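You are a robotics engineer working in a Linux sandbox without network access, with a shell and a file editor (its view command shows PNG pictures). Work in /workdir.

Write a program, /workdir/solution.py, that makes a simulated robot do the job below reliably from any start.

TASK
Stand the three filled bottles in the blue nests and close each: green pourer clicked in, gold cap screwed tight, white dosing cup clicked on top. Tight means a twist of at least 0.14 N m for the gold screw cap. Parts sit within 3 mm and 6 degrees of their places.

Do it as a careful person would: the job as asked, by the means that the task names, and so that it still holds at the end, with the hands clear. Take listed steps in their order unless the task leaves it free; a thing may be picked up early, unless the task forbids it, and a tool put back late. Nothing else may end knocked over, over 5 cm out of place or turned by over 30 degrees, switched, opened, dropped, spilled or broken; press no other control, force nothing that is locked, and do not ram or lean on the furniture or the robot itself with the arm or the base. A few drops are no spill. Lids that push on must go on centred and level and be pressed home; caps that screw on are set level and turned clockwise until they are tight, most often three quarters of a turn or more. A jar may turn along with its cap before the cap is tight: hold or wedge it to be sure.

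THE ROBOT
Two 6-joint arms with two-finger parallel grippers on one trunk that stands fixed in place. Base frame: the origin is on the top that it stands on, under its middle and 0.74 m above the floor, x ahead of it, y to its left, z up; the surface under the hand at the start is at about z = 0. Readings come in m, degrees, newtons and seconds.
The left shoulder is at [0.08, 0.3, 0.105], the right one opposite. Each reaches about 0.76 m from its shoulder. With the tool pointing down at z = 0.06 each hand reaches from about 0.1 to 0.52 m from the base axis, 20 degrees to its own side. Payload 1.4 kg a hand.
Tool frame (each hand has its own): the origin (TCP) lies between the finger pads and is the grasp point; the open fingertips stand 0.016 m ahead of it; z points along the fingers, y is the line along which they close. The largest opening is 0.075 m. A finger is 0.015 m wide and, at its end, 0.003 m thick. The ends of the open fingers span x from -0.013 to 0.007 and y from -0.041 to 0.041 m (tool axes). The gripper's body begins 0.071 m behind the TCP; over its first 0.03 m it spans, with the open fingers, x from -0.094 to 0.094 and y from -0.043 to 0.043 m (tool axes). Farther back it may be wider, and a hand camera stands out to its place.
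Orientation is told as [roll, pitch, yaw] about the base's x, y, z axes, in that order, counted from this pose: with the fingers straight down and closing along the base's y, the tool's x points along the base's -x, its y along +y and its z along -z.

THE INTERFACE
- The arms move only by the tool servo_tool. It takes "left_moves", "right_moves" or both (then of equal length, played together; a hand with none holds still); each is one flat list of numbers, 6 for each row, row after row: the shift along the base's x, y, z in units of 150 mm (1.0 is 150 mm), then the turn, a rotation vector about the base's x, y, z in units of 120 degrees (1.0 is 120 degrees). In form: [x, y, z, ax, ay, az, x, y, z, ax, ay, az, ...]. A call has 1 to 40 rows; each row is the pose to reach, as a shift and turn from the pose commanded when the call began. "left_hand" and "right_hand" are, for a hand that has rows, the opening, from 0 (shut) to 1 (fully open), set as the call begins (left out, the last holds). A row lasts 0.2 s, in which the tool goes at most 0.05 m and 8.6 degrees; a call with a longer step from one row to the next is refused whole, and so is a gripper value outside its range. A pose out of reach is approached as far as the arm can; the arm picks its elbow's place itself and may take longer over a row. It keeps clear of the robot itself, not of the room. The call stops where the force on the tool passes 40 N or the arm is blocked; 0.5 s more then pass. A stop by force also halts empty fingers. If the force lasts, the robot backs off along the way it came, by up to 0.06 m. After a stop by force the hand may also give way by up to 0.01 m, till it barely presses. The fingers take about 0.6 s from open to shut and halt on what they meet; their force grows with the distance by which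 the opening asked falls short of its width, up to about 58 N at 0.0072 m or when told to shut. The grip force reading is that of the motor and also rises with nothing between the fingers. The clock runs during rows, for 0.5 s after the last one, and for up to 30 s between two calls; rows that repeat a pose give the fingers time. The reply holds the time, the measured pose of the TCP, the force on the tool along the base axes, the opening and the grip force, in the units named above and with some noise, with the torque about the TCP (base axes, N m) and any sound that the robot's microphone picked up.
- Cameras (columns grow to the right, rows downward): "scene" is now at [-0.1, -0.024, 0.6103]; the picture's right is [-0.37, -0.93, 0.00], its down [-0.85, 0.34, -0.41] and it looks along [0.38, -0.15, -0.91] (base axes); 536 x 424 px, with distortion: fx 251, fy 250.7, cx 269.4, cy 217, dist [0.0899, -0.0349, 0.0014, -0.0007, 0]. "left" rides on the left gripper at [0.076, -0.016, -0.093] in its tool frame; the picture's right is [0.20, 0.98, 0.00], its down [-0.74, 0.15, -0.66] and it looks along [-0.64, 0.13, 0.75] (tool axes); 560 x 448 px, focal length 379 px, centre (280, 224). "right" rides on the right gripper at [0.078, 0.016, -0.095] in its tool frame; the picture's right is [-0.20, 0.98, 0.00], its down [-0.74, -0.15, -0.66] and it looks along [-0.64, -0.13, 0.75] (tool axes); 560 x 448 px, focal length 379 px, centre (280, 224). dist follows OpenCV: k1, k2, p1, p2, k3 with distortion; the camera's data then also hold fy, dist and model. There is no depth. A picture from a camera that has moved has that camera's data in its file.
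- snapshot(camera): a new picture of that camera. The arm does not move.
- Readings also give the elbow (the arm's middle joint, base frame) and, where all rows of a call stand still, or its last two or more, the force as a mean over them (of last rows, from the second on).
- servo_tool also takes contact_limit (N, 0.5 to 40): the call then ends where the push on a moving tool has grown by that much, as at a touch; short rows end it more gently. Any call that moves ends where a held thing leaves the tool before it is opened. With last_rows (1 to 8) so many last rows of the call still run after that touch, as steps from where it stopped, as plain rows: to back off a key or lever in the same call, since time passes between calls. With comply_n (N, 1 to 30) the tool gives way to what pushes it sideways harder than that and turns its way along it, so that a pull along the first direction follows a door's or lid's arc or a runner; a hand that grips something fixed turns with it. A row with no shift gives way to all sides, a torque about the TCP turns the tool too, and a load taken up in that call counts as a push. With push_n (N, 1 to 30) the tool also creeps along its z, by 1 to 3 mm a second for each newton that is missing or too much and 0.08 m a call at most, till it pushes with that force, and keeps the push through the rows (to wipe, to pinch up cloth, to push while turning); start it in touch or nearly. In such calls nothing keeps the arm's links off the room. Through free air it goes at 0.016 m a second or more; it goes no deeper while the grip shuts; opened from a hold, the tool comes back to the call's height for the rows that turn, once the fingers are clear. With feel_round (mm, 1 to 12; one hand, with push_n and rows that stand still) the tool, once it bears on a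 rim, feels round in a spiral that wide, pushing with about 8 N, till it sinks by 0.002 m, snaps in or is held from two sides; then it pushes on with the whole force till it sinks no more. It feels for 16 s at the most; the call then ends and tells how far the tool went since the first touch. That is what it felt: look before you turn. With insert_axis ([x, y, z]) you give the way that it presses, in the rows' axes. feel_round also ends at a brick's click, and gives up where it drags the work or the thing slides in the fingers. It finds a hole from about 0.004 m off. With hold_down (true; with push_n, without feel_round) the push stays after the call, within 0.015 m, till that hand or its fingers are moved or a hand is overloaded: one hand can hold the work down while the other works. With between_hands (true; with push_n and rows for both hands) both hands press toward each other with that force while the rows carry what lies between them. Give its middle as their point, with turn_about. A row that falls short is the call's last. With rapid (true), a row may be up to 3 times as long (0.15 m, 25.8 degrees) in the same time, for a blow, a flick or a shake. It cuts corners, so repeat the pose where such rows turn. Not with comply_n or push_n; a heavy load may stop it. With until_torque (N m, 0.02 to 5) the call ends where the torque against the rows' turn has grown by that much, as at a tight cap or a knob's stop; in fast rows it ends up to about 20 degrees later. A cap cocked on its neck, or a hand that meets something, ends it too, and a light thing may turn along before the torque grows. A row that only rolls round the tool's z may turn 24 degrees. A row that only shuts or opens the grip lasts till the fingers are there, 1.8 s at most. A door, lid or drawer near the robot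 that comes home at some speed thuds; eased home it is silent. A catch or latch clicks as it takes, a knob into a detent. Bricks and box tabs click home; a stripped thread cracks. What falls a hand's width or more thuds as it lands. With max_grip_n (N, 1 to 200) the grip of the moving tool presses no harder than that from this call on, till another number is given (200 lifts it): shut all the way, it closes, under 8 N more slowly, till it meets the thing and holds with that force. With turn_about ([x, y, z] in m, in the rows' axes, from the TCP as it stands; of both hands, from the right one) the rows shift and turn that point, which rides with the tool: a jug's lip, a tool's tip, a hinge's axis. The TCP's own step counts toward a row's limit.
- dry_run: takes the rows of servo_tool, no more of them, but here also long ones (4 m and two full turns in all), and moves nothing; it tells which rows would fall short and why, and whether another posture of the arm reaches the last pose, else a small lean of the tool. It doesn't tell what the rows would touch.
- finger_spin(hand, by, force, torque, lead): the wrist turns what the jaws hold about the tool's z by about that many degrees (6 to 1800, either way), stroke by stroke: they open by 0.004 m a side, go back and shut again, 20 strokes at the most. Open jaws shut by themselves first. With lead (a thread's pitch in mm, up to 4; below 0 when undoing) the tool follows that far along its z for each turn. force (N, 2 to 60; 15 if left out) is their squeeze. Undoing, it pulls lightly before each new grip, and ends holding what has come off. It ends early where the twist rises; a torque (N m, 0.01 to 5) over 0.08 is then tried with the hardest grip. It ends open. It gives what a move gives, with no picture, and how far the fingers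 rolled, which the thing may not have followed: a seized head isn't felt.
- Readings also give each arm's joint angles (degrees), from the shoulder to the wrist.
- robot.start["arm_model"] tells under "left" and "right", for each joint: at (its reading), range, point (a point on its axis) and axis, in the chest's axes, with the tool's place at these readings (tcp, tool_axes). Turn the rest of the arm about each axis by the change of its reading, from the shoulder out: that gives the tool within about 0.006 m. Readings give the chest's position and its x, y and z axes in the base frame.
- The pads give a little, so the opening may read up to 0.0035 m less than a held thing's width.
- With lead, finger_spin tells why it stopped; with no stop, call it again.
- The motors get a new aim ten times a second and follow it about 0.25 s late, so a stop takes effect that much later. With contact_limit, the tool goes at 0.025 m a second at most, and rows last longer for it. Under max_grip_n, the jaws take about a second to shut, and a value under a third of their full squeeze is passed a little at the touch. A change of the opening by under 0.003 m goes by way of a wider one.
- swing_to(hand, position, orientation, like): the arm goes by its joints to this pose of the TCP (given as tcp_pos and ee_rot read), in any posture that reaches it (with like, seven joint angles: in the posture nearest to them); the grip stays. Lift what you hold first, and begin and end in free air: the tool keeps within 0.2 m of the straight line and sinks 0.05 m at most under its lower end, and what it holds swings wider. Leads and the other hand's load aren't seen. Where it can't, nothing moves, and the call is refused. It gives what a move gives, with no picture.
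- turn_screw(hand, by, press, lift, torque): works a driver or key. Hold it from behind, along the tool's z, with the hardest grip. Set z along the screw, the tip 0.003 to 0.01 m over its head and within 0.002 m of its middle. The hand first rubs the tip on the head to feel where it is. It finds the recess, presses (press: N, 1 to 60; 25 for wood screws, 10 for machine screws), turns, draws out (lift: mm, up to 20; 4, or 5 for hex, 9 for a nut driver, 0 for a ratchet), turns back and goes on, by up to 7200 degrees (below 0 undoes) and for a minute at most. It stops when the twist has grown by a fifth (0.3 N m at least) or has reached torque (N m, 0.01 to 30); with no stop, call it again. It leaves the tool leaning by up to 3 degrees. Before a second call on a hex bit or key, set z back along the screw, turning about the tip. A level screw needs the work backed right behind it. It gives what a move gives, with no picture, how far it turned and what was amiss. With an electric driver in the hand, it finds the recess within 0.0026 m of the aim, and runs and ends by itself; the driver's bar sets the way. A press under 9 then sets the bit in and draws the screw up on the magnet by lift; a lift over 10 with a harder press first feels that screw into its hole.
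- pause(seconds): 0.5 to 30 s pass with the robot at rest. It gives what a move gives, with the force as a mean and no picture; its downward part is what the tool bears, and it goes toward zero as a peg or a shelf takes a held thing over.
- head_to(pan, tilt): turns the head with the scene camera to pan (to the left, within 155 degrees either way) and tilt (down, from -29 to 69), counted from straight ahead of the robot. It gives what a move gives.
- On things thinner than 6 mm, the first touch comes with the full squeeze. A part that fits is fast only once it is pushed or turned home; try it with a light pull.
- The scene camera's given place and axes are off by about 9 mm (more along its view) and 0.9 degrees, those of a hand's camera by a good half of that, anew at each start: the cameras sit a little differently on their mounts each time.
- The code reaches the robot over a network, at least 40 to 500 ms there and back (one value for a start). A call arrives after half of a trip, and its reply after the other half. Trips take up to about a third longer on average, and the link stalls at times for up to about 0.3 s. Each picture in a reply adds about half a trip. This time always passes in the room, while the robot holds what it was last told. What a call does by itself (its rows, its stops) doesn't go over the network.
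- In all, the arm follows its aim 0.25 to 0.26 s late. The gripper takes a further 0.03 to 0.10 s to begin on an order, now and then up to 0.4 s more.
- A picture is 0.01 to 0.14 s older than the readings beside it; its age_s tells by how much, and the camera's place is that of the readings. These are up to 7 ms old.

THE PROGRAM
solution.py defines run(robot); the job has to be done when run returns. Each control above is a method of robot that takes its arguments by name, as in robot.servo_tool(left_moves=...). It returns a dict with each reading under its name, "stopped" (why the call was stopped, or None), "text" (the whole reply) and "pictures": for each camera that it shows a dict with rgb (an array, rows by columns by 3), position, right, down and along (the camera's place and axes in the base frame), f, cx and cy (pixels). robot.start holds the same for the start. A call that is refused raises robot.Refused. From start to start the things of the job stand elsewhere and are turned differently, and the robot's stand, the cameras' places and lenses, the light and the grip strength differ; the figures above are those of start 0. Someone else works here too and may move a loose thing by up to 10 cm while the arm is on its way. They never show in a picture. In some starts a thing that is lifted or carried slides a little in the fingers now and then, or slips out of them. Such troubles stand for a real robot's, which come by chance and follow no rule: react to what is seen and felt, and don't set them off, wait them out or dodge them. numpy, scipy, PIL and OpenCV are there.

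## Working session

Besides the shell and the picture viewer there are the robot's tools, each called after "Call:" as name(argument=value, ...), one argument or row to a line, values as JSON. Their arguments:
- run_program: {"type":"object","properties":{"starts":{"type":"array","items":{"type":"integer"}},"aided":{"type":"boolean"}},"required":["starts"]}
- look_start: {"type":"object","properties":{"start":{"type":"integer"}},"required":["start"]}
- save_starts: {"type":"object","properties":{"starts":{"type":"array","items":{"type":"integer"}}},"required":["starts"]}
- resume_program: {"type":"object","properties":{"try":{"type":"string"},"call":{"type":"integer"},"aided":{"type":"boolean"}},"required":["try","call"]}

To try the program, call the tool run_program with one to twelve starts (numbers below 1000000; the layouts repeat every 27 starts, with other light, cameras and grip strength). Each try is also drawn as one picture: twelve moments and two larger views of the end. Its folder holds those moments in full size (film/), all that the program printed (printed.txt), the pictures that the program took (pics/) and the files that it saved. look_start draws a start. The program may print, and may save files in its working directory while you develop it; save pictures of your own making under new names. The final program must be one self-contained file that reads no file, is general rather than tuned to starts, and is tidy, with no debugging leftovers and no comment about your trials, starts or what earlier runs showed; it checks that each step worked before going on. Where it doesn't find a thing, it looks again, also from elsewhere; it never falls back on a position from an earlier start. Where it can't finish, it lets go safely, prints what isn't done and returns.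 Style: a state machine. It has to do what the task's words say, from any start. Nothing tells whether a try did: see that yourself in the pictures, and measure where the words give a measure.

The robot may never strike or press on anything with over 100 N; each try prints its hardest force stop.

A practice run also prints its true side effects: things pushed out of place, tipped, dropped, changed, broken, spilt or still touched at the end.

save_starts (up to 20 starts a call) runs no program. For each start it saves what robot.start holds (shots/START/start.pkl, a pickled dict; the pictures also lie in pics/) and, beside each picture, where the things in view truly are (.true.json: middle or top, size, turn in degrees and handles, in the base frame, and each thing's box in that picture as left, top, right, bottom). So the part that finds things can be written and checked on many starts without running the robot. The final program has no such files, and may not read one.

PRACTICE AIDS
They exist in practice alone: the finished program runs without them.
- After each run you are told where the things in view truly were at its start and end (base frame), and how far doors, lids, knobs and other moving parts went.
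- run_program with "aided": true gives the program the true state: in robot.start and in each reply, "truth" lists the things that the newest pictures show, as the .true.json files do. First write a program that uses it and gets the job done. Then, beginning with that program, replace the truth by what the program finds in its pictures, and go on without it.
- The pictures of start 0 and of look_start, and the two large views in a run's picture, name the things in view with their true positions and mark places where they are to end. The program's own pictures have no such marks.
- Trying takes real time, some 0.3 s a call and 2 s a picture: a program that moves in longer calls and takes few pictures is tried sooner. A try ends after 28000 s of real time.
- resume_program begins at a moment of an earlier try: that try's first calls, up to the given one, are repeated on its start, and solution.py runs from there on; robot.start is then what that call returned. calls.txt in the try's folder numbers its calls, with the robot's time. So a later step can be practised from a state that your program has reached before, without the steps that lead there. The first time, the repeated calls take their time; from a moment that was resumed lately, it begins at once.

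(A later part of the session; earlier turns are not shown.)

Call:
run_program(
  starts=[108,109,110,111,112,113,114,115,116,117,118,119],
  aided=true,
)

```text
start 108: the program ran to its end; ended at 1462 s after 777 calls; force stops 0; side effects: none; picture: runs/036_start108/film.png
truly, at the start (base frame, m): filled amber bottle middle [0.254, 0.073, 0.047], turned -89.0 degrees; filled amber bottle middle [0.192, 0.159, 0.047], turned -102.0 degrees; filled amber bottle middle [0.096, 0.071, 0.047], turned -64.0 degrees; green pourer middle [0.178, -0.485, 0.013], turned -173.0 degrees; gold screw cap middle [0.244, -0.477, 0.016], turned -173.0 degrees; white dosing cup middle [0.309, -0.469, 0.017], turned -173.0 degrees; green pourer middle [0.186, -0.55, 0.013], turned -173.0 degrees; gold screw cap middle [0.252, -0.543, 0.016], turned -173.0 degrees; white dosing cup middle [0.317, -0.535, 0.017], turned -173.0 degrees; green pourer middle [0.194, -0.616, 0.013], turned -173.0 degrees; gold screw cap middle [0.26, -0.608, 0.016], turned -173.0 degrees; white dosing cup middle [0.325, -0.6, 0.017], turned -173.0 degrees; grey closure tray middle [0.252, -0.543, 0.006], turned -83.0 degrees
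truly, at the end (base frame, m): filled amber bottle middle [0.195, -0.2, 0.055], turned -134.0 degrees; filled amber bottle middle [0.194, -0.1, 0.055], turned -45.0 degrees; filled amber bottle middle [0.195, -0.299, 0.055], turned -156.0 degrees; white dosing cup middle [0.195, -0.299, 0.103], turned -139.0 degrees; white dosing cup middle [0.195, -0.2, 0.103], turned -110.0 degrees; white dosing cup middle [0.194, -0.1, 0.103], turned -84.0 degrees; grey closure tray middle [0.252, -0.543, 0.006], turned -83.0 degrees; leaflet middle [0.437, -0.156, 0.133], turned -84.0 degrees
All three bottles stand closed in their nests.

start 109: the program ran to its end; ended at 1071 s after 692 calls; force stops 0; side effects: none; picture: runs/036_start109/film.png
truly, at the start (base frame, m): filled amber bottle middle [0.29, 0.414, 0.047], turned -71.0 degrees; filled amber bottle middle [0.059, 0.435, 0.047], turned -105.0 degrees; filled amber bottle middle [0.135, 0.42, 0.047], turned -114.0 degrees; green pourer middle [0.129, -0.052, 0.013], turned -168.0 degrees; gold screw cap middle [0.194, -0.039, 0.016], turned -168.0 degrees; white dosing cup middle [0.258, -0.025, 0.017], turned -168.0 degrees; green pourer middle [0.142, -0.117, 0.013], turned -168.0 degrees; gold screw cap middle [0.207, -0.103, 0.016], turned -168.0 degrees; white dosing cup middle [0.272, -0.09, 0.017], turned -168.0 degrees; green pourer middle [0.156, -0.181, 0.013], turned -168.0 degrees; gold screw cap middle [0.22, -0.168, 0.016], turned -168.0 degrees; white dosing cup middle [0.285, -0.155, 0.017], turned -168.0 degrees; leaflet middle [0.492, 0.105, 0.133], turned -94.0 degrees; grey closure tray middle [0.207, -0.103, 0.006], turned -78.0 degrees
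truly, at the end (base frame, m): filled amber bottle middle [0.195, 0.2, 0.055], turned -117.0 degrees; filled amber bottle middle [0.195, 0.1, 0.055], turned 88.0 degrees; filled amber bottle middle [0.195, 0.299, 0.055], turned -113.0 degrees; white dosing cup middle [0.195, 0.299, 0.103], turned -90.0 degrees; white dosing cup middle [0.195, 0.2, 0.103], turned -127.0 degrees; white dosing cup middle [0.195, 0.1, 0.103], turned -41.0 degrees; syrup bottle middle [0.145, -0.855, 0.048], turned -10.0 degrees; syrup bottle middle [0.07, -0.855, 0.048], turned -150.0 degrees; syrup bottle middle [0.22, -0.855, 0.048], turned -175.0 degrees; syrup bottle middle [0.145, -0.93, 0.048], turned -80.0 degrees; syrup bottle middle [0.07, -0.93, 0.048], turned -55.0 degrees; syrup bottle middle [0.22, -0.93, 0.048], turned -115.0 degrees
All three bottles stand closed in their nests.

start 110: the program ran to its end; ended at 1201 s after 744 calls; force stops 0; side effects: none; picture: runs/036_start110/film.png
truly, at the start (base frame, m): filled amber bottle middle [0.204, 0.061, 0.047], turned -53.0 degrees; filled amber bottle middle [0.268, 0.142, 0.047], turned -97.0 degrees; filled amber bottle middle [0.118, -0.03, 0.047], turned -58.0 degrees; green pourer middle [0.038, -0.507, 0.013], turned -161.0 degrees; gold screw cap middle [0.101, -0.486, 0.016], turned -161.0 degrees; white dosing cup middle [0.164, -0.465, 0.017], turned -161.0 degrees; green pourer middle [0.059, -0.57, 0.013], turned -161.0 degrees; gold screw cap middle [0.122, -0.549, 0.016], turned -161.0 degrees; white dosing cup middle [0.185, -0.528, 0.017], turned -161.0 degrees; green pourer middle [0.08, -0.632, 0.013], turned -161.0 degrees; gold screw cap middle [0.143, -0.611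, 0.016], turned -161.0 degrees; white dosing cup middle [0.205, -0.591, 0.017], turned -161.0 degrees; leaflet middle [0.487, -0.145, 0.133], turned -93.0 degrees; grey closure tray middle [0.122, -0.549, 0.006], turned -71.0 degrees
truly, at the end (base frame, m): filled amber bottle middle [0.194, -0.2, 0.055], turned -114.0 degrees; filled amber bottle middle [0.195, -0.1, 0.055], turned -23.0 degrees; filled amber bottle middle [0.195, -0.299, 0.055], turned -162.0 degrees; white dosing cup middle [0.195, -0.299, 0.103], turned -120.0 degrees; white dosing cup middle [0.194, -0.2, 0.103], turned -84.0 degrees; white dosing cup middle [0.195, -0.1, 0.103], turned -64.0 degrees; grey closure tray middle [0.122, -0.549, 0.006], turned -71.0 degrees
All three bottles stand closed in their nests.

start 111: the program ran to its end; ended at 1075 s after 742 calls; force stops 0; side effects: none; picture: runs/036_start111/film.png
truly, at the start (base frame, m): filled amber bottle middle [0.117, -0.085, 0.047], turned -105.0 degrees; filled amber bottle middle [0.184, 0.056, 0.047], turned -162.0 degrees; filled amber bottle middle [0.104, 0.022, 0.047], turned -103.0 degrees; green pourer middle [0.14, -0.459, 0.013], turned 145.0 degrees; white dosing cup middle [0.249, -0.534, 0.017], turned 145.0 degrees; green pourer middle [0.103, -0.513, 0.013], turned 145.0 degrees; gold screw cap middle [0.157, -0.551, 0.016], turned 145.0 degrees; white dosing cup middle [0.211, -0.589, 0.017], turned 145.0 degrees; green pourer middle [0.065, -0.568, 0.013], turned 145.0 degrees; gold screw cap middle [0.119, -0.605, 0.016], turned 145.0 degrees; white dosing cup middle [0.173, -0.643, 0.017], turned 145.0 degrees; grey closure tray middle [0.157, -0.551, 0.006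], turned -125.0 degrees
truly, at the end (base frame, m): filled amber bottle middle [0.195, -0.3, 0.055], turned 156.0 degrees; filled amber bottle middle [0.194, -0.199, 0.055], turned 133.0 degrees; filled amber bottle middle [0.194, -0.1, 0.055], turned -136.0 degrees; white dosing cup middle [0.195, -0.3, 0.103], turned -147.0 degrees; white dosing cup middle [0.194, -0.1, 0.103], turned -108.0 degrees; white dosing cup middle [0.194, -0.199, 0.103], turned -119.0 degrees; grey closure tray middle [0.157, -0.551, 0.006], turned -125.0 degrees; leaflet middle [0.46, -0.266, 0.133], turned -80.0 degrees
All three bottles stand closed in their nests.

start 112: the program ran to its end; ended at 1055 s after 738 calls; force stops 0; side effects: none; picture: runs/036_start112/film.png
truly, at the start (base frame, m): filled amber bottle middle [0.211, 0.037, 0.047], turned -82.0 degrees; filled amber bottle middle [0.198, 0.142, 0.047], turned -96.0 degrees; filled amber bottle middle [0.087, 0.045, 0.047], turned -54.0 degrees; green pourer middle [0.092, -0.506, 0.013], turned -168.0 degrees; gold screw cap middle [0.157, -0.492, 0.016], turned -168.0 degrees; white dosing cup middle [0.221, -0.478, 0.017], turned -168.0 degrees; green pourer middle [0.106, -0.57, 0.013], turned -168.0 degrees; gold screw cap middle [0.171, -0.556, 0.016], turned -168.0 degrees; white dosing cup middle [0.235, -0.542, 0.017], turned -168.0 degrees; green pourer middle [0.12, -0.635, 0.013], turned -168.0 degrees; gold screw cap middle [0.185, -0.621, 0.016], turned -168.0 degrees; white dosing cup middle [0.249, -0.607, 0.017], turned -168.0 degrees; grey closure tray middle [0.171, -0.556, 0.006], turned -78.0 degrees
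truly, at the end (base frame, m): filled amber bottle middle [0.195, -0.3, 0.055], turned -173.0 degrees; filled amber bottle middle [0.195, -0.101, 0.055], turned -69.0 degrees; filled amber bottle middle [0.195, -0.2, 0.055], turned -114.0 degrees; white dosing cup middle [0.195, -0.3, 0.103], turned -131.0 degrees; white dosing cup middle [0.195, -0.2, 0.103], turned -85.0 degrees; white dosing cup middle [0.195, -0.101, 0.103], turned -62.0 degrees; grey closure tray middle [0.171, -0.556, 0.006], turned -78.0 degrees; leaflet middle [0.449, -0.181, 0.133], turned -86.0 degrees
All three bottles stand closed in their nests.

start 113: the program ran to its end; ended at 1093 s after 717 calls; force stops 0; side effects: none; picture: runs/036_start113/film.png
truly, at the start (base frame, m): filled amber bottle middle [0.207, -0.051, 0.047], turned -91.0 degrees; filled amber bottle middle [0.178, 0.099, 0.047], turned -124.0 degrees; filled amber bottle middle [0.051, -0.076, 0.047], turned -91.0 degrees; green pourer middle [0.059, -0.508, 0.013], turned 169.0 degrees; gold screw cap middle [0.124, -0.52, 0.016], turned 169.0 degrees; white dosing cup middle [0.189, -0.533, 0.017], turned 169.0 degrees; green pourer middle [0.047, -0.573, 0.013], turned 169.0 degrees; gold screw cap middle [0.111, -0.585, 0.016], turned 169.0 degrees; white dosing cup middle [0.176, -0.597, 0.017], turned 169.0 degrees; green pourer middle [0.034, -0.637, 0.013], turned 169.0 degrees; gold screw cap middle [0.099, -0.65, 0.016], turned 169.0 degrees; white dosing cup middle [0.164, -0.662, 0.017], turned 169.0 degrees; leaflet middle [0.407, -0.288, 0.133], turned -92.0 degrees; grey closure tray middle [0.111, -0.585, 0.006], turned -101.0 degrees
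truly, at the end (base frame, m): filled amber bottle middle [0.195, -0.349, 0.055], turned 179.0 degrees; filled amber bottle middle [0.194, -0.25, 0.055], turned 165.0 degrees; filled amber bottle middle [0.194, -0.15, 0.055], turned -70.0 degrees; white dosing cup middle [0.194, -0.25, 0.103], turned -114.0 degrees; white dosing cup middle [0.195, -0.349, 0.103], turned -158.0 degrees; white dosing cup middle [0.194, -0.15, 0.103], turned -87.0 degrees; grey closure tray middle [0.111, -0.585, 0.006], turned -101.0 degrees; leaflet middle [0.407, -0.288, 0.133], turned -92.0 degrees; blue keeper plate middle [0.275, 0.88, 0.02], turned -86.0 degrees
All three bottles stand closed in their nests.

start 114: the program ran to its end; ended at 1111 s after 796 calls; force stops 0; side effects: none; picture: runs/036_start114/film.png
truly, at the start (base frame, m): filled amber bottle middle [0.198, 0.06, 0.047], turned -92.0 degrees; filled amber bottle middle [0.119, 0.159, 0.047], turned -123.0 degrees; filled amber bottle middle [0.108, -0.033, 0.047], turned -121.0 degrees; green pourer middle [0.159, -0.51, 0.013], turned -152.0 degrees; gold screw cap middle [0.217, -0.479, 0.016], turned -152.0 degrees; white dosing cup middle [0.275, -0.447, 0.017], turned -152.0 degrees; green pourer middle [0.19, -0.568, 0.013], turned -152.0 degrees; gold screw cap middle [0.248, -0.537, 0.016], turned -152.0 degrees; white dosing cup middle [0.306, -0.505, 0.017], turned -152.0 degrees; green pourer middle [0.222, -0.626, 0.013], turned -152.0 degrees; gold screw cap middle [0.28, -0.595, 0.016], turned -152.0 degrees; white dosing cup middle [0.338, -0.564, 0.017], turned -152.0 degrees; grey closure tray middle [0.248, -0.537, 0.006], turned -62.0 degrees; leaflet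 middle [0.435, -0.102, 0.133], turned -103.0 degrees
truly, at the end (base frame, m): filled amber bottle middle [0.195, -0.199, 0.055], turned -137.0 degrees; filled amber bottle middle [0.194, -0.1, 0.055], turned -91.0 degrees; filled amber bottle middle [0.195, -0.299, 0.055], turned 134.0 degrees; white dosing cup middle [0.195, -0.299, 0.103], turned -133.0 degrees; white dosing cup middle [0.195, -0.199, 0.103], turned -91.0 degrees; white dosing cup middle [0.194, -0.1, 0.103], turned -69.0 degrees; grey closure tray middle [0.248, -0.537, 0.006], turned -62.0 degrees
All three bottles stand closed in their nests.

start 115: the program ran to its end; ended at 1060 s after 733 calls; force stops 0; side effects: none; picture: runs/036_start115/film.png
truly, at the start (base frame, m): filled amber bottle middle [0.204, 0.066, 0.047], turned -55.0 degrees; filled amber bottle middle [0.273, 0.065, 0.047], turned -122.0 degrees; filled amber bottle middle [0.135, -0.02, 0.047], turned -77.0 degrees; green pourer middle [0.098, -0.499, 0.013], turned -174.0 degrees; gold screw cap middle [0.163, -0.491, 0.016], turned -174.0 degrees; white dosing cup middle [0.229, -0.484, 0.017], turned -174.0 degrees; green pourer middle [0.105, -0.564, 0.013], turned -174.0 degrees; gold screw cap middle [0.171, -0.557, 0.016], turned -174.0 degrees; white dosing cup middle [0.236, -0.55, 0.017], turned -174.0 degrees; green pourer middle [0.112, -0.63, 0.013], turned -174.0 degrees; gold screw cap middle [0.178, -0.623, 0.016], turned -174.0 degrees; white dosing cup middle [0.243, -0.616, 0.017], turned -174.0 degrees; grey closure tray middle [0.171, -0.557, 0.006], turned -84.0 degrees
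truly, at the end (base frame, m): filled amber bottle middle [0.194, -0.1, 0.055], turned -136.0 degrees; filled amber bottle middle [0.195, -0.3, 0.055], turned 175.0 degrees; white dosing cup middle [0.195, -0.3, 0.103], turned -139.0 degrees; white dosing cup middle [0.194, -0.1, 0.103], turned -68.0 degrees; grey closure tray middle [0.171, -0.557, 0.006], turned -84.0 degrees; leaflet middle [0.394, -0.194, 0.133], turned -92.0 degrees
All three bottles stand closed in their nests.

start 116: the program ran to its end; ended at 1096 s after 775 calls; force stops 0; side effects: none; picture: runs/036_start116/film.png
truly, at the start (base frame, m): filled amber bottle middle [0.025, -0.504, 0.047], turned 75.0 degrees; filled amber bottle middle [0.275, -0.607, 0.047], turned 89.0 degrees; filled amber bottle middle [0.349, -0.472, 0.047], turned 103.0 degrees; green pourer middle [0.267, -0.049, 0.013], turned -28.0 degrees; gold screw cap middle [0.209, -0.018, 0.016], turned -28.0 degrees; white dosing cup middle [0.15, 0.013, 0.017], turned -28.0 degrees; green pourer middle [0.298, 0.009, 0.013], turned -28.0 degrees; gold screw cap middle [0.24, 0.04, 0.016], turned -28.0 degrees; white dosing cup middle [0.182, 0.071, 0.017], turned -28.0 degrees; green pourer middle [0.329, 0.067, 0.013], turned -28.0 degrees; gold screw cap middle [0.271, 0.099, 0.016], turned -28.0 degrees; white dosing cup middle [0.213, 0.13, 0.017], turned -28.0 degrees; grey closure tray middle [0.24, 0.04, 0.006], turned 62.0 degrees
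truly, at the end (base frame, m): filled amber bottle middle [0.156, -0.349, 0.055], turned 156.0 degrees; filled amber bottle middle [0.154, -0.15, 0.055], turned 180.0 degrees; filled amber bottle middle [0.155, -0.249, 0.055], turned 134.0 degrees; white dosing cup middle [0.155, -0.249, 0.103], turned -91.0 degrees; white dosing cup middle [0.156, -0.349, 0.103], turned -145.0 degrees; white dosing cup middle [0.154, -0.15, 0.103], turned -28.0 degrees; leaflet middle [-0.148, -0.253, 0.133], turned 91.0 degrees
All three bottles stand closed in their nests.

start 117: the program ran to its end; ended at 1340 s after 812 calls; force stops 0; side effects: none; picture: runs/036_start117/film.png
truly, at the start (base frame, m): filled amber bottle middle [0.341, 0.057, 0.047], turned -94.0 degrees; filled amber bottle middle [0.184, 0.133, 0.047], turned -91.0 degrees; filled amber bottle middle [0.115, 0.016, 0.047], turned -53.0 degrees; green pourer middle [0.035, -0.45, 0.013], turned 173.0 degrees; gold screw cap middle [0.101, -0.458, 0.016], turned 173.0 degrees; white dosing cup middle [0.166, -0.466, 0.017], turned 173.0 degrees; green pourer middle [0.028, -0.516, 0.013], turned 173.0 degrees; gold screw cap middle [0.093, -0.524, 0.016], turned 173.0 degrees; white dosing cup middle [0.159, -0.532, 0.017], turned 173.0 degrees; green pourer middle [0.02, -0.581, 0.013], turned 173.0 degrees; gold screw cap middle [0.085, -0.589, 0.016], turned 173.0 degrees; white dosing cup middle [0.151, -0.597, 0.017], turned 173.0 degrees; leaflet middle [0.447, -0.26, 0.133], turned -101.0 degrees; grey closure tray middle [0.093, -0.524, 0.006], turned -97.0 degrees
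truly, at the end (base frame, m): filled amber bottle middle [0.195, -0.201, 0.055], turned -92.0 degrees; filled amber bottle middle [0.195, -0.101, 0.055], turned -68.0 degrees; white dosing cup middle [0.195, -0.201, 0.103], turned -81.0 degrees; white dosing cup middle [0.195, -0.299, 0.103], turned -128.0 degrees; white dosing cup middle [0.195, -0.101, 0.103], turned -72.0 degrees; grey closure tray middle [0.093, -0.524, 0.006], turned -97.0 degrees; leaflet middle [0.447, -0.26, 0.133], turned -101.0 degrees
All three bottles stand closed in their nests.

start 118: the program ran to its end; ended at 1066 s after 752 calls; force stops 0; side effects: none; picture: runs/036_start118/film.png
truly, at the start (base frame, m): filled amber bottle middle [0.265, 0.083, 0.047], turned -51.0 degrees; filled amber bottle middle [0.187, 0.014, 0.047], turned -149.0 degrees; filled amber bottle middle [0.126, -0.021, 0.047], turned -80.0 degrees; green pourer middle [0.127, -0.463, 0.013], turned -159.0 degrees; gold screw cap middle [0.189, -0.439, 0.016], turned -159.0 degrees; white dosing cup middle [0.25, -0.416, 0.017], turned -159.0 degrees; green pourer middle [0.151, -0.524, 0.013], turned -159.0 degrees; gold screw cap middle [0.212, -0.501, 0.016], turned -159.0 degrees; white dosing cup middle [0.274, -0.477, 0.017], turned -159.0 degrees; green pourer middle [0.174, -0.586, 0.013], turned -159.0 degrees; gold screw cap middle [0.236, -0.562, 0.016], turned -159.0 degrees; white dosing cup middle [0.298, -0.539, 0.017], turned -159.0 degrees; grey closure tray middle [0.212, -0.501, 0.006], turned -69.0 degrees
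truly, at the end (base frame, m): filled amber bottle middle [0.194, -0.1, 0.055], turned -136.0 degrees; filled amber bottle middle [0.195, -0.3, 0.055], turned -144.0 degrees; white dosing cup middle [0.195, -0.3, 0.103], turned -141.0 degrees; white dosing cup middle [0.194, -0.1, 0.103], turned -69.0 degrees; grey closure tray middle [0.212, -0.501, 0.006], turned -69.0 degrees
All three bottles stand closed in their nests.

start 119: the program ran to its end; ended at 997 s after 687 calls; force stops 0; side effects: none; picture: runs/036_start119/film.png
truly, at the start (base frame, m): filled amber bottle middle [0.214, -0.068, 0.047], turned -89.0 degrees; filled amber bottle middle [0.103, 0.063, 0.047], turned -96.0 degrees; filled amber bottle middle [0.008, -0.093, 0.047], turned -78.0 degrees; green pourer middle [0.086, -0.507, 0.013], turned 150.0 degrees; gold screw cap middle [0.143, -0.54, 0.016], turned 150.0 degrees; green pourer middle [0.053, -0.564, 0.013], turned 150.0 degrees; gold screw cap middle [0.11, -0.597, 0.016], turned 150.0 degrees; white dosing cup middle [0.167, -0.63, 0.017], turned 150.0 degrees; green pourer middle [0.02, -0.621, 0.013], turned 150.0 degrees; white dosing cup middle [0.135, -0.687, 0.017], turned 150.0 degrees; leaflet middle [0.439, -0.183, 0.133], turned -106.0 degrees; grey closure tray middle [0.11, -0.597, 0.006], turned -120.0 degrees
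truly, at the end (base frame, m): filled amber bottle middle [0.195, -0.25, 0.055], turned -143.0 degrees; filled amber bottle middle [0.195, -0.349, 0.055], turned 133.0 degrees; filled amber bottle middle [0.195, -0.15, 0.055], turned -158.0 degrees; white dosing cup middle [0.195, -0.25, 0.103], turned -125.0 degrees; white dosing cup middle [0.195, -0.349, 0.103], turned -174.0 degrees; white dosing cup middle [0.195, -0.15, 0.103], turned -95.0 degrees; grey closure tray middle [0.11, -0.597, 0.006], turned -120.0 degrees; leaflet middle [0.439, -0.183, 0.133], turned -106.0 degrees
All three bottles stand closed in their nests.
```

```bash
cd /workdir; python dev/summ.py 036
```

```text
036_start108 [search] B B B P P P CsssTsTs C[search] CsssTsTs CsssTsTs Dw Dww^ Dw turn [540, 0, 540, 541] net clicks 6
036_start109  B B B P P P(-10) CsssTsTs CsssTsTs CsssTsTs D Dw Dw turn [542, 540, 540] net clicks 6
036_start110 [search] B B B P P[search] P Pw CsssTsTs Cws4TsTs CsssTsTs Dw D D turn [540, 540, 539] net clicks 6
036_start111  B B B P P P CsssTsTs CsssTsTs CsssTsTs D[search] D D turn [539, 540, 539] net clicks 6
036_start112 [search] B B B P P P CsssTsTs CwsssTsTs CsssTsTs Dww^w D D turn [541, 540, 540] net clicks 6
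036_start113  B B B P P P CsssTsTs CsssTsTs Cws4TsTs D[search] Dw D D turn [540, 540, 540] net clicks 6
036_start114 [search] B B B Pww^ P P CsssTsTs CsssTsTs Cww^wws4TsTs D D Dw turn [540, 540, 540] net clicks 6
036_start115 [search] B B B P P P Cs4TsTs Cs4TsTs CsssTsTs D D D turn [539, 540, 539] net clicks 6
036_start116  B[search] B B B P[poke] P[poke] P Cws4TsTs Cs4TsTs CsssTsTs D D Dww^ turn [540, 539, 540] net clicks 6
036_start117  Bw B B P P P CwwsssTsTs Cs4TsTs Cs4TsTs D[search] Dww^ww^ww^ D D turn [540, 540, 540] net clicks 6
036_start118 [search] B[search] B B P P P[poke] Cs4TsTs Cws4TsTs Cs4TsTs Dw Dw D turn [540, 539, 541] net clicks 6
036_start119 [search] B B B(-30) P P P CsssTsTs CsssTsTs CsssTsTs D D D turn [540, 540, 540] net clicks 6
```

```bash
cd /workdir; grep -l "left the hand\|leaves the tool\|properly in" runs/0[23]*/printed.txt runs/0[23]*/trace.txt 2>/dev/null; echo; for s in 108 110 111 113 116 117 118; do echo "-- $s"; grep -n -B3 -A1 "== search" runs/036_start$s/trace.txt | grep -v "== choose" | cut -c1-170 | tail -5; done
```

```text
runs/025_start22/printed.txt
runs/025_start22/trace.txt

-- 108
--
208- 393   727 == pick screw cap tcp[ 254.7 -541.8   86.6] bottle0 pourer0 cap2 cup3
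209- 395   730   grasp m0.00 s1.00 moved [8.3 2.3 0.2] in tool [-4.5  5.6 22.5] op 0.0524 yaw 15 pitch 0 r 0.310
211: 396   734 == search screw cap tcp[ 254.  -543.6   89.8] bottle0 pourer0 cap1 cup3
212- 405   746 == approach screw cap tcp[ 182.1 -420.1  160.4] bottle0 pourer0 cap2 cup3
-- 110
--
102- 202   314 == pick pourer tcp[  60.  -574.4   95.2] bottle0 pourer2 cap3 cup3
103- 204   317   grasp m0.00 s1.00 moved [ 1.8 -0.6 -1.8] in tool [ 0.   2.8 31.4] op 0.0464 yaw -0 pitch 0 r 0.273
105: 205   320 == search pourer tcp[  61.8 -572.4   97.7] bottle0 pourer1 cap3 cup3
106- 214   328 == approach pourer tcp[  60.2 -471.8  161.2] bottle0 pourer2 cap3 cup3
-- 111
340- 638   934 == approach dosing cup tcp[ 193.  -295.3  140.7] bottle0 pourer0 cap0 cup2
341- 644   943   faint (False, 0.0)
343: 644   943 == search dosing cup tcp[ 208.4 -583.1   86.7] bottle0 pourer0 cap0 cup2
344- 653   953 == approach dosing cup tcp[ 146.  -447.6  159.7] bottle0 pourer0 cap0 cup2
-- 113
310- 600   922 == pick dosing cup tcp[ 198.  -531.4   86.4] bottle0 pourer0 cap0 cup3
311- 602   925   grasp m0.14 s1.00 moved [ 7.6 -7.7  6.2] in tool [-12.3   3.4  16.4] op 0.0591 yaw 0 pitch 0 r 0.271
313: 603   928 == search dosing cup tcp[ 197.6 -530.9   92.3] bottle0 pourer0 cap0 cup2
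314- 612   937 == approach dosing cup tcp[ 144.7 -447.1  161.4] bottle0 pourer0 cap0 cup3
-- 116
4-  49    78 == pick bottle tcp[  20.8 -505.3  128.4] bottle3 pourer3 cap3 cup3
5-  51    80   grasp m0.44 s1.00 moved [ 1.1 -1.4  2. ] in tool [-1.5  1.3 49.1] op 0.0601 yaw 0 pitch 0 r 0.209
7:  52    83 == search bottle tcp[  21.3 -505.5  117.4] bottle2 pourer3 cap3 cup3
8-  60    89 == approach bottle tcp[  16.1 -465.3  160.8] bottle3 pourer3 cap3 cup3
-- 117
330- 628  1062 == pick dosing cup tcp[ 162.  -464.6   86.4] bottle0 pourer0 cap0 cup3
331- 630  1065   grasp m0.14 s1.00 moved [ 6.4 -7.3  4.8] in tool [-13.1   2.2  16.8] op 0.0593 yaw 0 pitch 0 r 0.192
333: 631  1069 == search dosing cup tcp[ 161.5 -460.4   92.1] bottle0 pourer0 cap0 cup2
334- 647  1085 == approach dosing cup tcp[ 180.9 -420.8  161.6] bottle0 pourer0 cap0 cup4
-- 118
--
31-  94   131 == approach bottle tcp[ 183.8 -298.1  128.7] bottle2 pourer3 cap3 cup3
32- 100   140   faint (True, np.float64(0.9736842105263158))
34: 100   140 == search bottle tcp[178.5  16.4 123.7] bottle2 pourer3 cap3 cup3
35- 104   144 == approach bottle tcp[ 112.6 -106.3  189.2] bottle2 pourer3 cap3 cup3
```

View /workdir/runs/036_start117/film.png

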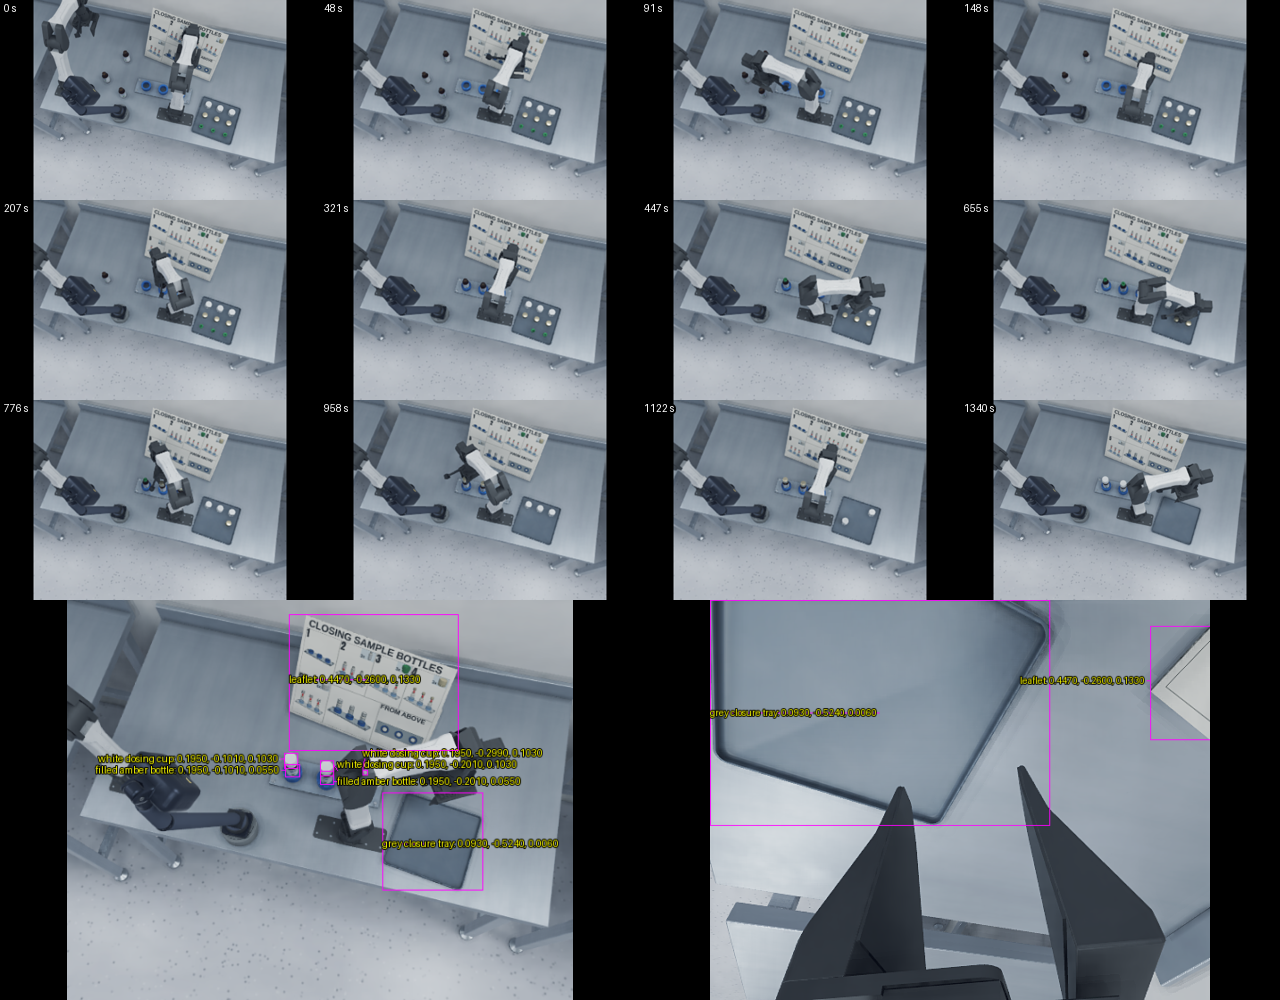

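```bash
cd /workdir; cat dev/pics.py | head -30; sed -n 1,30p runs/036_start116/trace.txt | cut -c1-200; grep -n "pressed\|poke\|press_home" runs/036_start116/trace.txt | sed -n 1,40p | cut -c1-150
```

```text
"""pics.py RUN call call ... -> m2.png (the pictures taken at or just before these calls)"""
import sys
from rec import *
L=load(sys.argv[1]);T=[]
for c in map(int,sys.argv[2:]):
    while not L[c][2].get('pictures') or L[c][1].get('peek') and False:c-=1
    p=list(L[c][2]['pictures'].values())[-1];im=cv2.imread(p['file']);cv2.putText(im,str(c),(3,18),0,.7,(255,0,255),2);T.append(im)
cols=min(len(T),3)
while len(T)%cols:T.append(T[0]*0)
cv2.imwrite('m2.png',np.vstack([np.hstack(T[i:i+cols]) for i in range(0,len(T),cols)]))
   0     0 == survey  tcp[ 398.7 -296.4  119.7] bottle0 pourer0 cap0 cup0
  44    66 == choose  tcp[ 190.1 -462.2  192.2] bottle3 pourer3 cap3 cup3
  44    66 == approach bottle tcp[ 190.1 -462.2  192.2] bottle3 pourer3 cap3 cup3
  49    78 == pick bottle tcp[  20.8 -505.3  128.4] bottle3 pourer3 cap3 cup3
  51    80   grasp m0.44 s1.00 moved [ 1.1 -1.4  2. ] in tool [-1.5  1.3 49.1] op 0.0601 yaw 0 pitch 0 r 0.209
  52    83 == choose bottle tcp[  21.3 -505.5  117.4] bottle2 pourer3 cap3 cup3
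  52    83 == search bottle tcp[  21.3 -505.5  117.4] bottle2 pourer3 cap3 cup3
  60    89 == approach bottle tcp[  16.1 -465.3  160.8] bottle3 pourer3 cap3 cup3
  66    98 == pick bottle tcp[ 345.5 -476.3  123.7] bottle3 pourer3 cap3 cup3
  68   100   grasp m0.85 s1.00 moved [ 1.4 -0.7 -1.1] in tool [-1.  0. 54.] op 0.0601 yaw -0 pitch 0 r 0.337
  74   108   gripped m0.98 s0.63 moved [0.1 0.4 0.3] in tool [-0.2  0.2 48.4] op 0.034 yaw -0 pitch 0 r 0.338
  75   111 == carry bottle tcp[ 349.8 -478.   135.8] bottle2 pourer3 cap3 cup3
  82   120 == insert bottle tcp[ 155.7 -252.2  112.6] bottle2 pourer3 cap3 cup3
  83   120   target nest m0.98 s0.73 rel nest [ 0.6  0.2 -0.3]
  83   120   align m0.99 err [ 0.3 -0.  29.4] held [-0.1 -1.  48.3] ax[0.1 0.7] yaw -22 r 0.107 z 64.3 T[amber [0.154, -0.25, 0.112] yaw139 tilt1 z0.065]
  88   125   target nest m0.80 s0.71 rel nest [ 0.9  0.5 -0.2]
  88   125   align m0.99 err [-0.1  0.2 -1.1] held [-0.1 -1.  48.3] ax[0.2 0.7] yaw -22 r 0.107 z 33.8 T[amber [0.154, -0.25, 0.081] yaw139 tilt0 z0.035]
  89   126   lower 27.5 foot 27.4 off[-0.1  0.3] F[ 1.   0.  -0.2] snaps 0
  90   128   lower 23.0 foot 22.6 off[-0.2  0.4] F[ 0.1 -0.4 -1.4] snaps 0
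  91   129   lower 18.5 foot 18.8 off[-0.   0.4] F[ 0.3 -0.2  0.4] snaps 0
  92   130   lower 14.0 foot 13.8 off[-0.3  0.4] F[ 0.4  0.  -0.8] snaps 0
  93   131   lower 9.5 foot 9.2 off[-0.2  0.3] F[-0.5  0.  -0.8] snaps 0
  94   132   lower 7.0 foot 7.3 off[-0.4  0.3] F[ 0.5 -0.2 -0.3] snaps 0
  95   133   pressed 2.0 foot 6.6 off[-1.8  0.6] F[-0.3  1.5  4.3] snaps 0
  96   134   pressed 2.0 foot 6.7 off[-1.6  0.6] F[0.8 0.1 2.5] snaps 0
  97   135   pressed 0.0 foot 6.8 off[-1.3  1. ] F[0.8 0.3 0.2] snaps 0
  98   136 == inspect bottle tcp[ 155.6 -251.4   55.2] bottle2 pourer3 cap3 cup3
 100   139   target nest m0.97 s0.71 rel nest [-0.8  0.1 -0.1]
 100   139   mounted m1.00 [0.  0.3 7.8] own [0.5 0.3 7. ] T[amber [0.154, -0.25, 0.055] yaw139 tilt0 z0.008]
 100   139 == choose bottle tcp[ 154.3 -251.4  126.8] bottle2 pourer3 cap3 cup3
24:  95   133   pressed 2.0 foot 6.6 off[-1.8  0.6] F[-0.3  1.5  4.3] snaps 0
25:  96   134   pressed 2.0 foot 6.7 off[-1.6  0.6] F[0.8 0.1 2.5] snaps 0
26:  97   135   pressed 0.0 foot 6.8 off[-1.3  1. ] F[0.8 0.3 0.2] snaps 0
49: 136   184   pressed 2.0 foot 8.3 off[-1.8  0.2] F[-0.6  0.5 -1.2] snaps 0
50: 137   185   pressed 2.0 foot 7.3 off[-2.1  0. ] F[ 0.1  0.8 -1.3] snaps 0
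51: 138   186   pressed 0.0 foot 7.4 off[-1.8  0.4] F[-0.3 -0.8 -1. ] snaps 0
74: 180   240   pressed 2.0 foot 9.0 off[-1.2 -0.6] F[-0.9  0.8 -1.3] snaps 0
75: 181   241   pressed 2.0 foot 9.0 off[-1.2 -0.6] F[0.  0.2 0.1] snaps 0
76: 182   242   pressed 0.0 foot 9.3 off[-0.1 -0.1] F[ 3.1  1.  -0.9] snaps 0
99: 214   280   pressed 11.0 foot 90.2 off[-1.3 -0.1] F[ 1.7  0.2 10.5] snaps 0
100: 215   281   pressed 11.0 foot 90.2 off[-1.4 -0.2] F[ 0.4  0.7 10.5] snaps 0
101: 216   282   pressed 17.6 foot 89.7 off[-1.9 -0.5] F[-0.5  1.  17.3] snaps 0
102: 217   284   pressed 0.0 foot 90.8 off[-0.9  0.4] F[-0.2 -0.2 -1. ] snaps 0
107: 220   287 == press_home pourer tcp[ 154.9 -251.7  136.7] bottle0 pourer2 cap3 cup3
108: 227   297   pressed 7.7 foot 126.3 off[-1.1 -0.4] F[-0.4 -0.9  5.4] snaps 1
109: 228   298   pressed 0.0 foot 126.5 off[-0.7  0.3] F[-0.8  0.   1.3] snaps 1
130: 259   339   pressed 11.0 foot 91.5 off[-0.7  0.3] F[ 0.7  1.6 10.9] snaps 0
131: 260   340   pressed 11.0 foot 91.5 off[-0.7  0.5] F[ 0.5 -0.2 11. ] snaps 0
132: 261   341   pressed 17.6 foot 91.0 off[-0.8 -0.1] F[-0.5  1.9 16.8] snaps 0
133: 262   343   pressed 0.0 foot 92.0 off[0.  0.9] F[0.4 0.  1. ] snaps 0
138: 265   346 == press_home pourer tcp[ 154.  -351.2  136.1] bottle0 pourer1 cap3 cup3
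139: 269   353   pressed 7.7 foot 126.7 off[0.1 0.8] F[-1.3 -0.2  6.9] snaps 1
140: 270   354   pressed 0.0 foot 126.9 off[0.9 1.4] F[-0.9  0.1  1.9] snaps 1
161: 300   394   pressed 11.0 foot 91.7 off[-0.2 -0.8] F[ 0.2 -0.6 10.6] snaps 1
162: 301   395   pressed 0.0 foot 92.2 off[ 0.2 -0. ] F[ 0.5 -1.5  1.4] snaps 1
188: 335   438   pressed 4.0 foot 93.2 off[-1.3  0.3] F[-0.2  0.1  2.6] snaps 0
189: 336   439   pressed 4.0 foot 93.2 off[-1.2  0.4] F[-0.4  0.   2.7] snaps 0
190: 337   440   pressed 0.0 foot 93.5 off[-0.9  0.5] F[-0.4  0.4 -1.1] snaps 0
245: 454   620   pressed 4.0 foot 93.8 off[0.4 1.2] F[-0.1  1.   2. ] snaps 0
246: 455   621   pressed 4.0 foot 93.8 off[0.6 1.3] F[0.  0.  3.9] snaps 0
247: 456   622   pressed 0.0 foot 94.0 off[0.9 1.5] F[-0.1  0.6 -1.1] snaps 0
305: 575   803   pressed 4.0 foot 93.7 off[0.3 0.1] F[1.  1.  4.7] snaps 0
306: 576   804   pressed 4.0 foot 93.7 off[0.4 0.1] F[-0.2  0.1  3.6] snaps 0
307: 577   805   pressed 0.0 foot 94.0 off[0.7 0.1] F[0.3 0.4 0.7] snaps 0
361: 680   964   pressed 15.0 foot 88.3 off[-1.7 -0.3] F[ 0.   0.7 12.8] snaps 1
362: 681   966   pressed 0.0 foot 88.9 off[-0.9  0.8] F[ 1.8 -0.1  0.1] snaps 1
386: 714  1012   pressed 15.0 foot 88.3 off[-0.8  1. ] F[ 0.9  0.8 12.9] snaps 1
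387: 715  1014   pressed 0.0 foot 89.0 off[-0.1  1.3] F[ 0.6 -0.3 -0.4] snaps 1
426: 769  1086   pressed 15.0 foot 85.9 off[-4.1 -1.5] F[-0.4  0.6 10.8] snaps 1
427: 770  1088   pressed 0.0 foot 86.7 off[-3.7 -0.3] F[ 1.  -0.6  1.5] snaps 1
```

```bash
cd /workdir/dev; python pics.py ../runs/036_start116 51 68 220; sed -n 88,110p ../runs/036_start116/trace.txt | cut -c1-200; sed -n 395,432p ../runs/036_start116/trace.txt | cut -c1-200
```

```text
 202   268   target bottle m0.99 s0.80 rel nest [0.1 0.  6.9]
 202   268   align m0.93 err [ 1.2 -0.9 10.4] held [-1.7 -0.4 26.9] ax[0.1 0.1] yaw -16 r 0.106 z 113.3 T[pourer [0.156, -0.249, 0.124] yaw-66 tilt0 z0.115]
 205   271   target nest m0.96 s0.71 rel nest [ 0.8  0.1 -1.2]
 205   271   target bottle m1.00 s0.67 rel nest [0.5 0.5 6.8]
 205   271   align m0.95 err [-0.8  0.5 -0. ] held [-1.6 -0.4 26.9] ax[0.1 0.1] yaw -15 r 0.104 z 102.8 T[pourer [0.154, -0.251, 0.114] yaw-67 tilt0 z0.105]
 210   275   target nest m0.97 s0.72 rel nest [ 0.7 -0.2 -1.1]
 210   275   target bottle m1.00 s0.69 rel nest [0.4 0.2 6.9]
 210   275   align m0.95 err [ 0.1  0.3 -0.3] held [-1.6 -0.3 26.9] ax[0.1 0.1] yaw -15 r 0.105 z 102.6 T[pourer [0.155, -0.25, 0.113] yaw-67 tilt0 z0.104]
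 211   276   lower 96.5 foot 97.1 off[-0.7  0.2] F[ 0.3 -0.4 -0.1] snaps 0
 212   278   lower 92.0 foot 92.2 off[-0.7 -0.1] F[0.9 0.3 1.1] snaps 0
 213   279   lower 91.0 foot 92.2 off[-0.7 -0.1] F[-0.4  1.   1.1] snaps 0
 214   280   pressed 11.0 foot 90.2 off[-1.3 -0.1] F[ 1.7  0.2 10.5] snaps 0
 215   281   pressed 11.0 foot 90.2 off[-1.4 -0.2] F[ 0.4  0.7 10.5] snaps 0
 216   282   pressed 17.6 foot 89.7 off[-1.9 -0.5] F[-0.5  1.  17.3] snaps 0
 217   284   pressed 0.0 foot 90.8 off[-0.9  0.4] F[-0.2 -0.2 -1. ] snaps 0
 218   286 == inspect pourer tcp[ 153.8 -252.3  117.8] bottle0 pourer2 cap3 cup3
 220   287   target nest m0.96 s0.72 rel nest [ 0.4  0.7 -1.3]
 220   287   target bottle m1.00 s0.65 rel nest [0.7 1.4 6.7]
 220   287   mounted m1.00 [ 0.  -0.2 92.6] own [-0.  -0.2 92.6] T[pourer [0.155, -0.249, 0.102] yaw-66 tilt0 z0.093]
 220   287 == press_home pourer tcp[ 154.9 -251.7  136.7] bottle0 pourer2 cap3 cup3
 227   297   pressed 7.7 foot 126.3 off[-1.1 -0.4] F[-0.4 -0.9  5.4] snaps 1
 228   298   pressed 0.0 foot 126.5 off[-0.7  0.3] F[-0.8  0.   1.3] snaps 1
 230   301 == inspect pourer tcp[ 156.  -252.4  136.2] bottle0 pourer2 cap3 cup3
 726  1030   grasp m0.93 s1.00 moved [-0.1 -0.5  1.3] in tool [-1.5 -1.1 19.5] op 0.0591 yaw -30 pitch 0 r 0.454
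 732  1037   gripped m0.93 s0.80 moved [ 1.1 -0.2  0.3] in tool [ 1.8 -0.4 26.1] op 0.0329 yaw -30 pitch 0 r 0.456
 733  1040 == carry dosing cup tcp[221.7 127.4  98. ] bottle0 pourer0 cap0 cup0
 736  1046 == insert dosing cup tcp[ 155.4 -152.2  151.3] bottle0 pourer0 cap0 cup0
 737  1046   target nest m0.96 s0.70 rel nest [ 0.9  0.4 -1. ]
 737  1046   target bottle m1.00 s0.52 rel nest [1.  0.7 7. ]
 737  1046   align m0.47 err [-3.1 -1.   9.8] held [ 2.4 -0.2 26.1] ax[-0.5  0.2] yaw -15 r 0.176 z 125.2 T[dosing [0.152, -0.15, 0.138] yaw-28 tilt2 z0.124]
 742  1050   target nest m0.96 s0.70 rel nest [ 0.1  0.6 -0.7]
 742  1050   target bottle m1.00 s0.51 rel nest [0.2 0.9 7.3]
 742  1050   align m0.59 err [ 3.8  2.  -4.5] held [-0.7 -1.1 29.1] ax[-0.5  0.2] yaw -15 r 0.179 z 111.3 T[dosing [0.156, -0.149, 0.127] yaw-28 tilt2 z0.113]
 747  1055   target nest m0.97 s0.71 rel nest [ 0.5  0.1 -1.2]
 747  1055   target bottle m1.00 s0.51 rel nest [0.7 0.4 6.8]
 747  1055   align m0.59 err [ 0.2 -1.   1.4] held [-0.7 -1.1 29.1] ax[-0.5  0.2] yaw -16 r 0.176 z 116.7 T[dosing [0.151, -0.149, 0.133] yaw-28 tilt2 z0.119]
 750  1057   target nest m0.96 s0.72 rel nest [ 0.7  0.2 -1.2]
 750  1057   target bottle m0.98 s0.52 rel nest [0.9 0.5 6.8]
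 750  1057   align m0.55 err [-0.1 -0.5  0.3] held [-0.8 -1.  29.1] ax[-0.5  0.2] yaw -15 r 0.176 z 115.6 T[dosing [0.152, -0.15, 0.131] yaw-28 tilt2 z0.118]
 751  1059   lower 109.0 foot 111.8 off[-0.4  0.1] F[1.  0.6 2.4] snaps 0
 753  1065   wiggled 109.0 foot 111.6 off[ 0.7 -0.5] F[-0.5 -0.6  4.4] snaps 0
 755  1070   wiggled 109.0 foot 111.8 off[ 0.4 -0. ] F[-0.2 -0.5  4. ] snaps 0
 757  1072   target nest m0.98 s0.71 rel nest [ 0.1 -0.1 -1. ]
 757  1072   target bottle m1.00 s0.51 rel nest [ 1.5 -0.4  7. ]
 757  1072   align m0.53 err [-1.2 -1.2  7.7] held [-0.7 -1.2 29.1] ax[-0.5  0.2] yaw -15 r 0.174 z 123.2 T[dosing [0.151, -0.151, 0.139] yaw-28 tilt2 z0.126]
 762  1076   target nest m0.95 s0.71 rel nest [ 0.1  0.4 -0.6]
 762  1076   target bottle m1.00 s0.52 rel nest [ 1.4 -0.   7.4]
 762  1076   align m0.55 err [ 0.1  0.4 -1.1] held [-0.7 -1.1 29.1] ax[-0.5  0.2] yaw -15 r 0.176 z 114.8 T[dosing [0.153, -0.151, 0.131] yaw-28 tilt2 z0.117]
 763  1078   lower 109.0 foot 111.5 off[-2.1  0.9] F[0.7 0.6 0.2] snaps 0
 764  1079   lower 104.5 foot 106.1 off[-1.7  0.5] F[-0.5 -0.3  0.6] snaps 0
 765  1081   lower 100.0 foot 102.4 off[-2.5  0.9] F[-0.4 -0.5  0.6] snaps 0
 766  1082   lower 95.5 foot 97.4 off[-2.3  0.9] F[1.4 0.5 1. ] snaps 0
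 767  1083   lower 91.0 foot 93.2 off[-2.   0.4] F[0.7 0.4 0.8] snaps 0
 768  1084   lower 88.5 foot 90.2 off[-2.1  0.5] F[-0.1  0.8  0.5] snaps 0
 769  1086   pressed 15.0 foot 85.9 off[-4.1 -1.5] F[-0.4  0.6 10.8] snaps 1
 770  1088   pressed 0.0 foot 86.7 off[-3.7 -0.3] F[ 1.  -0.6  1.5] snaps 1
 771  1089 == inspect dosing cup tcp[ 157.2 -151.2  116.3] bottle0 pourer0 cap0 cup0
 773  1090   target nest m0.97 s0.71 rel nest [ 0.2  0.2 -0.7]
 773  1090   target bottle m0.97 s0.38 rel nest [ 0.2 -0.4  7.3]
 773  1090   mounted m0.63 [ 0.1 -0.1 90.1] own [-0.7 -0.7 91.7] T[dosing [0.154, -0.15, 0.103] yaw-28 tilt0 z0.09]
 773  1090 == choose dosing cup tcp[ 158.8 -149.1  142.3] bottle0 pourer0 cap0 cup0
```

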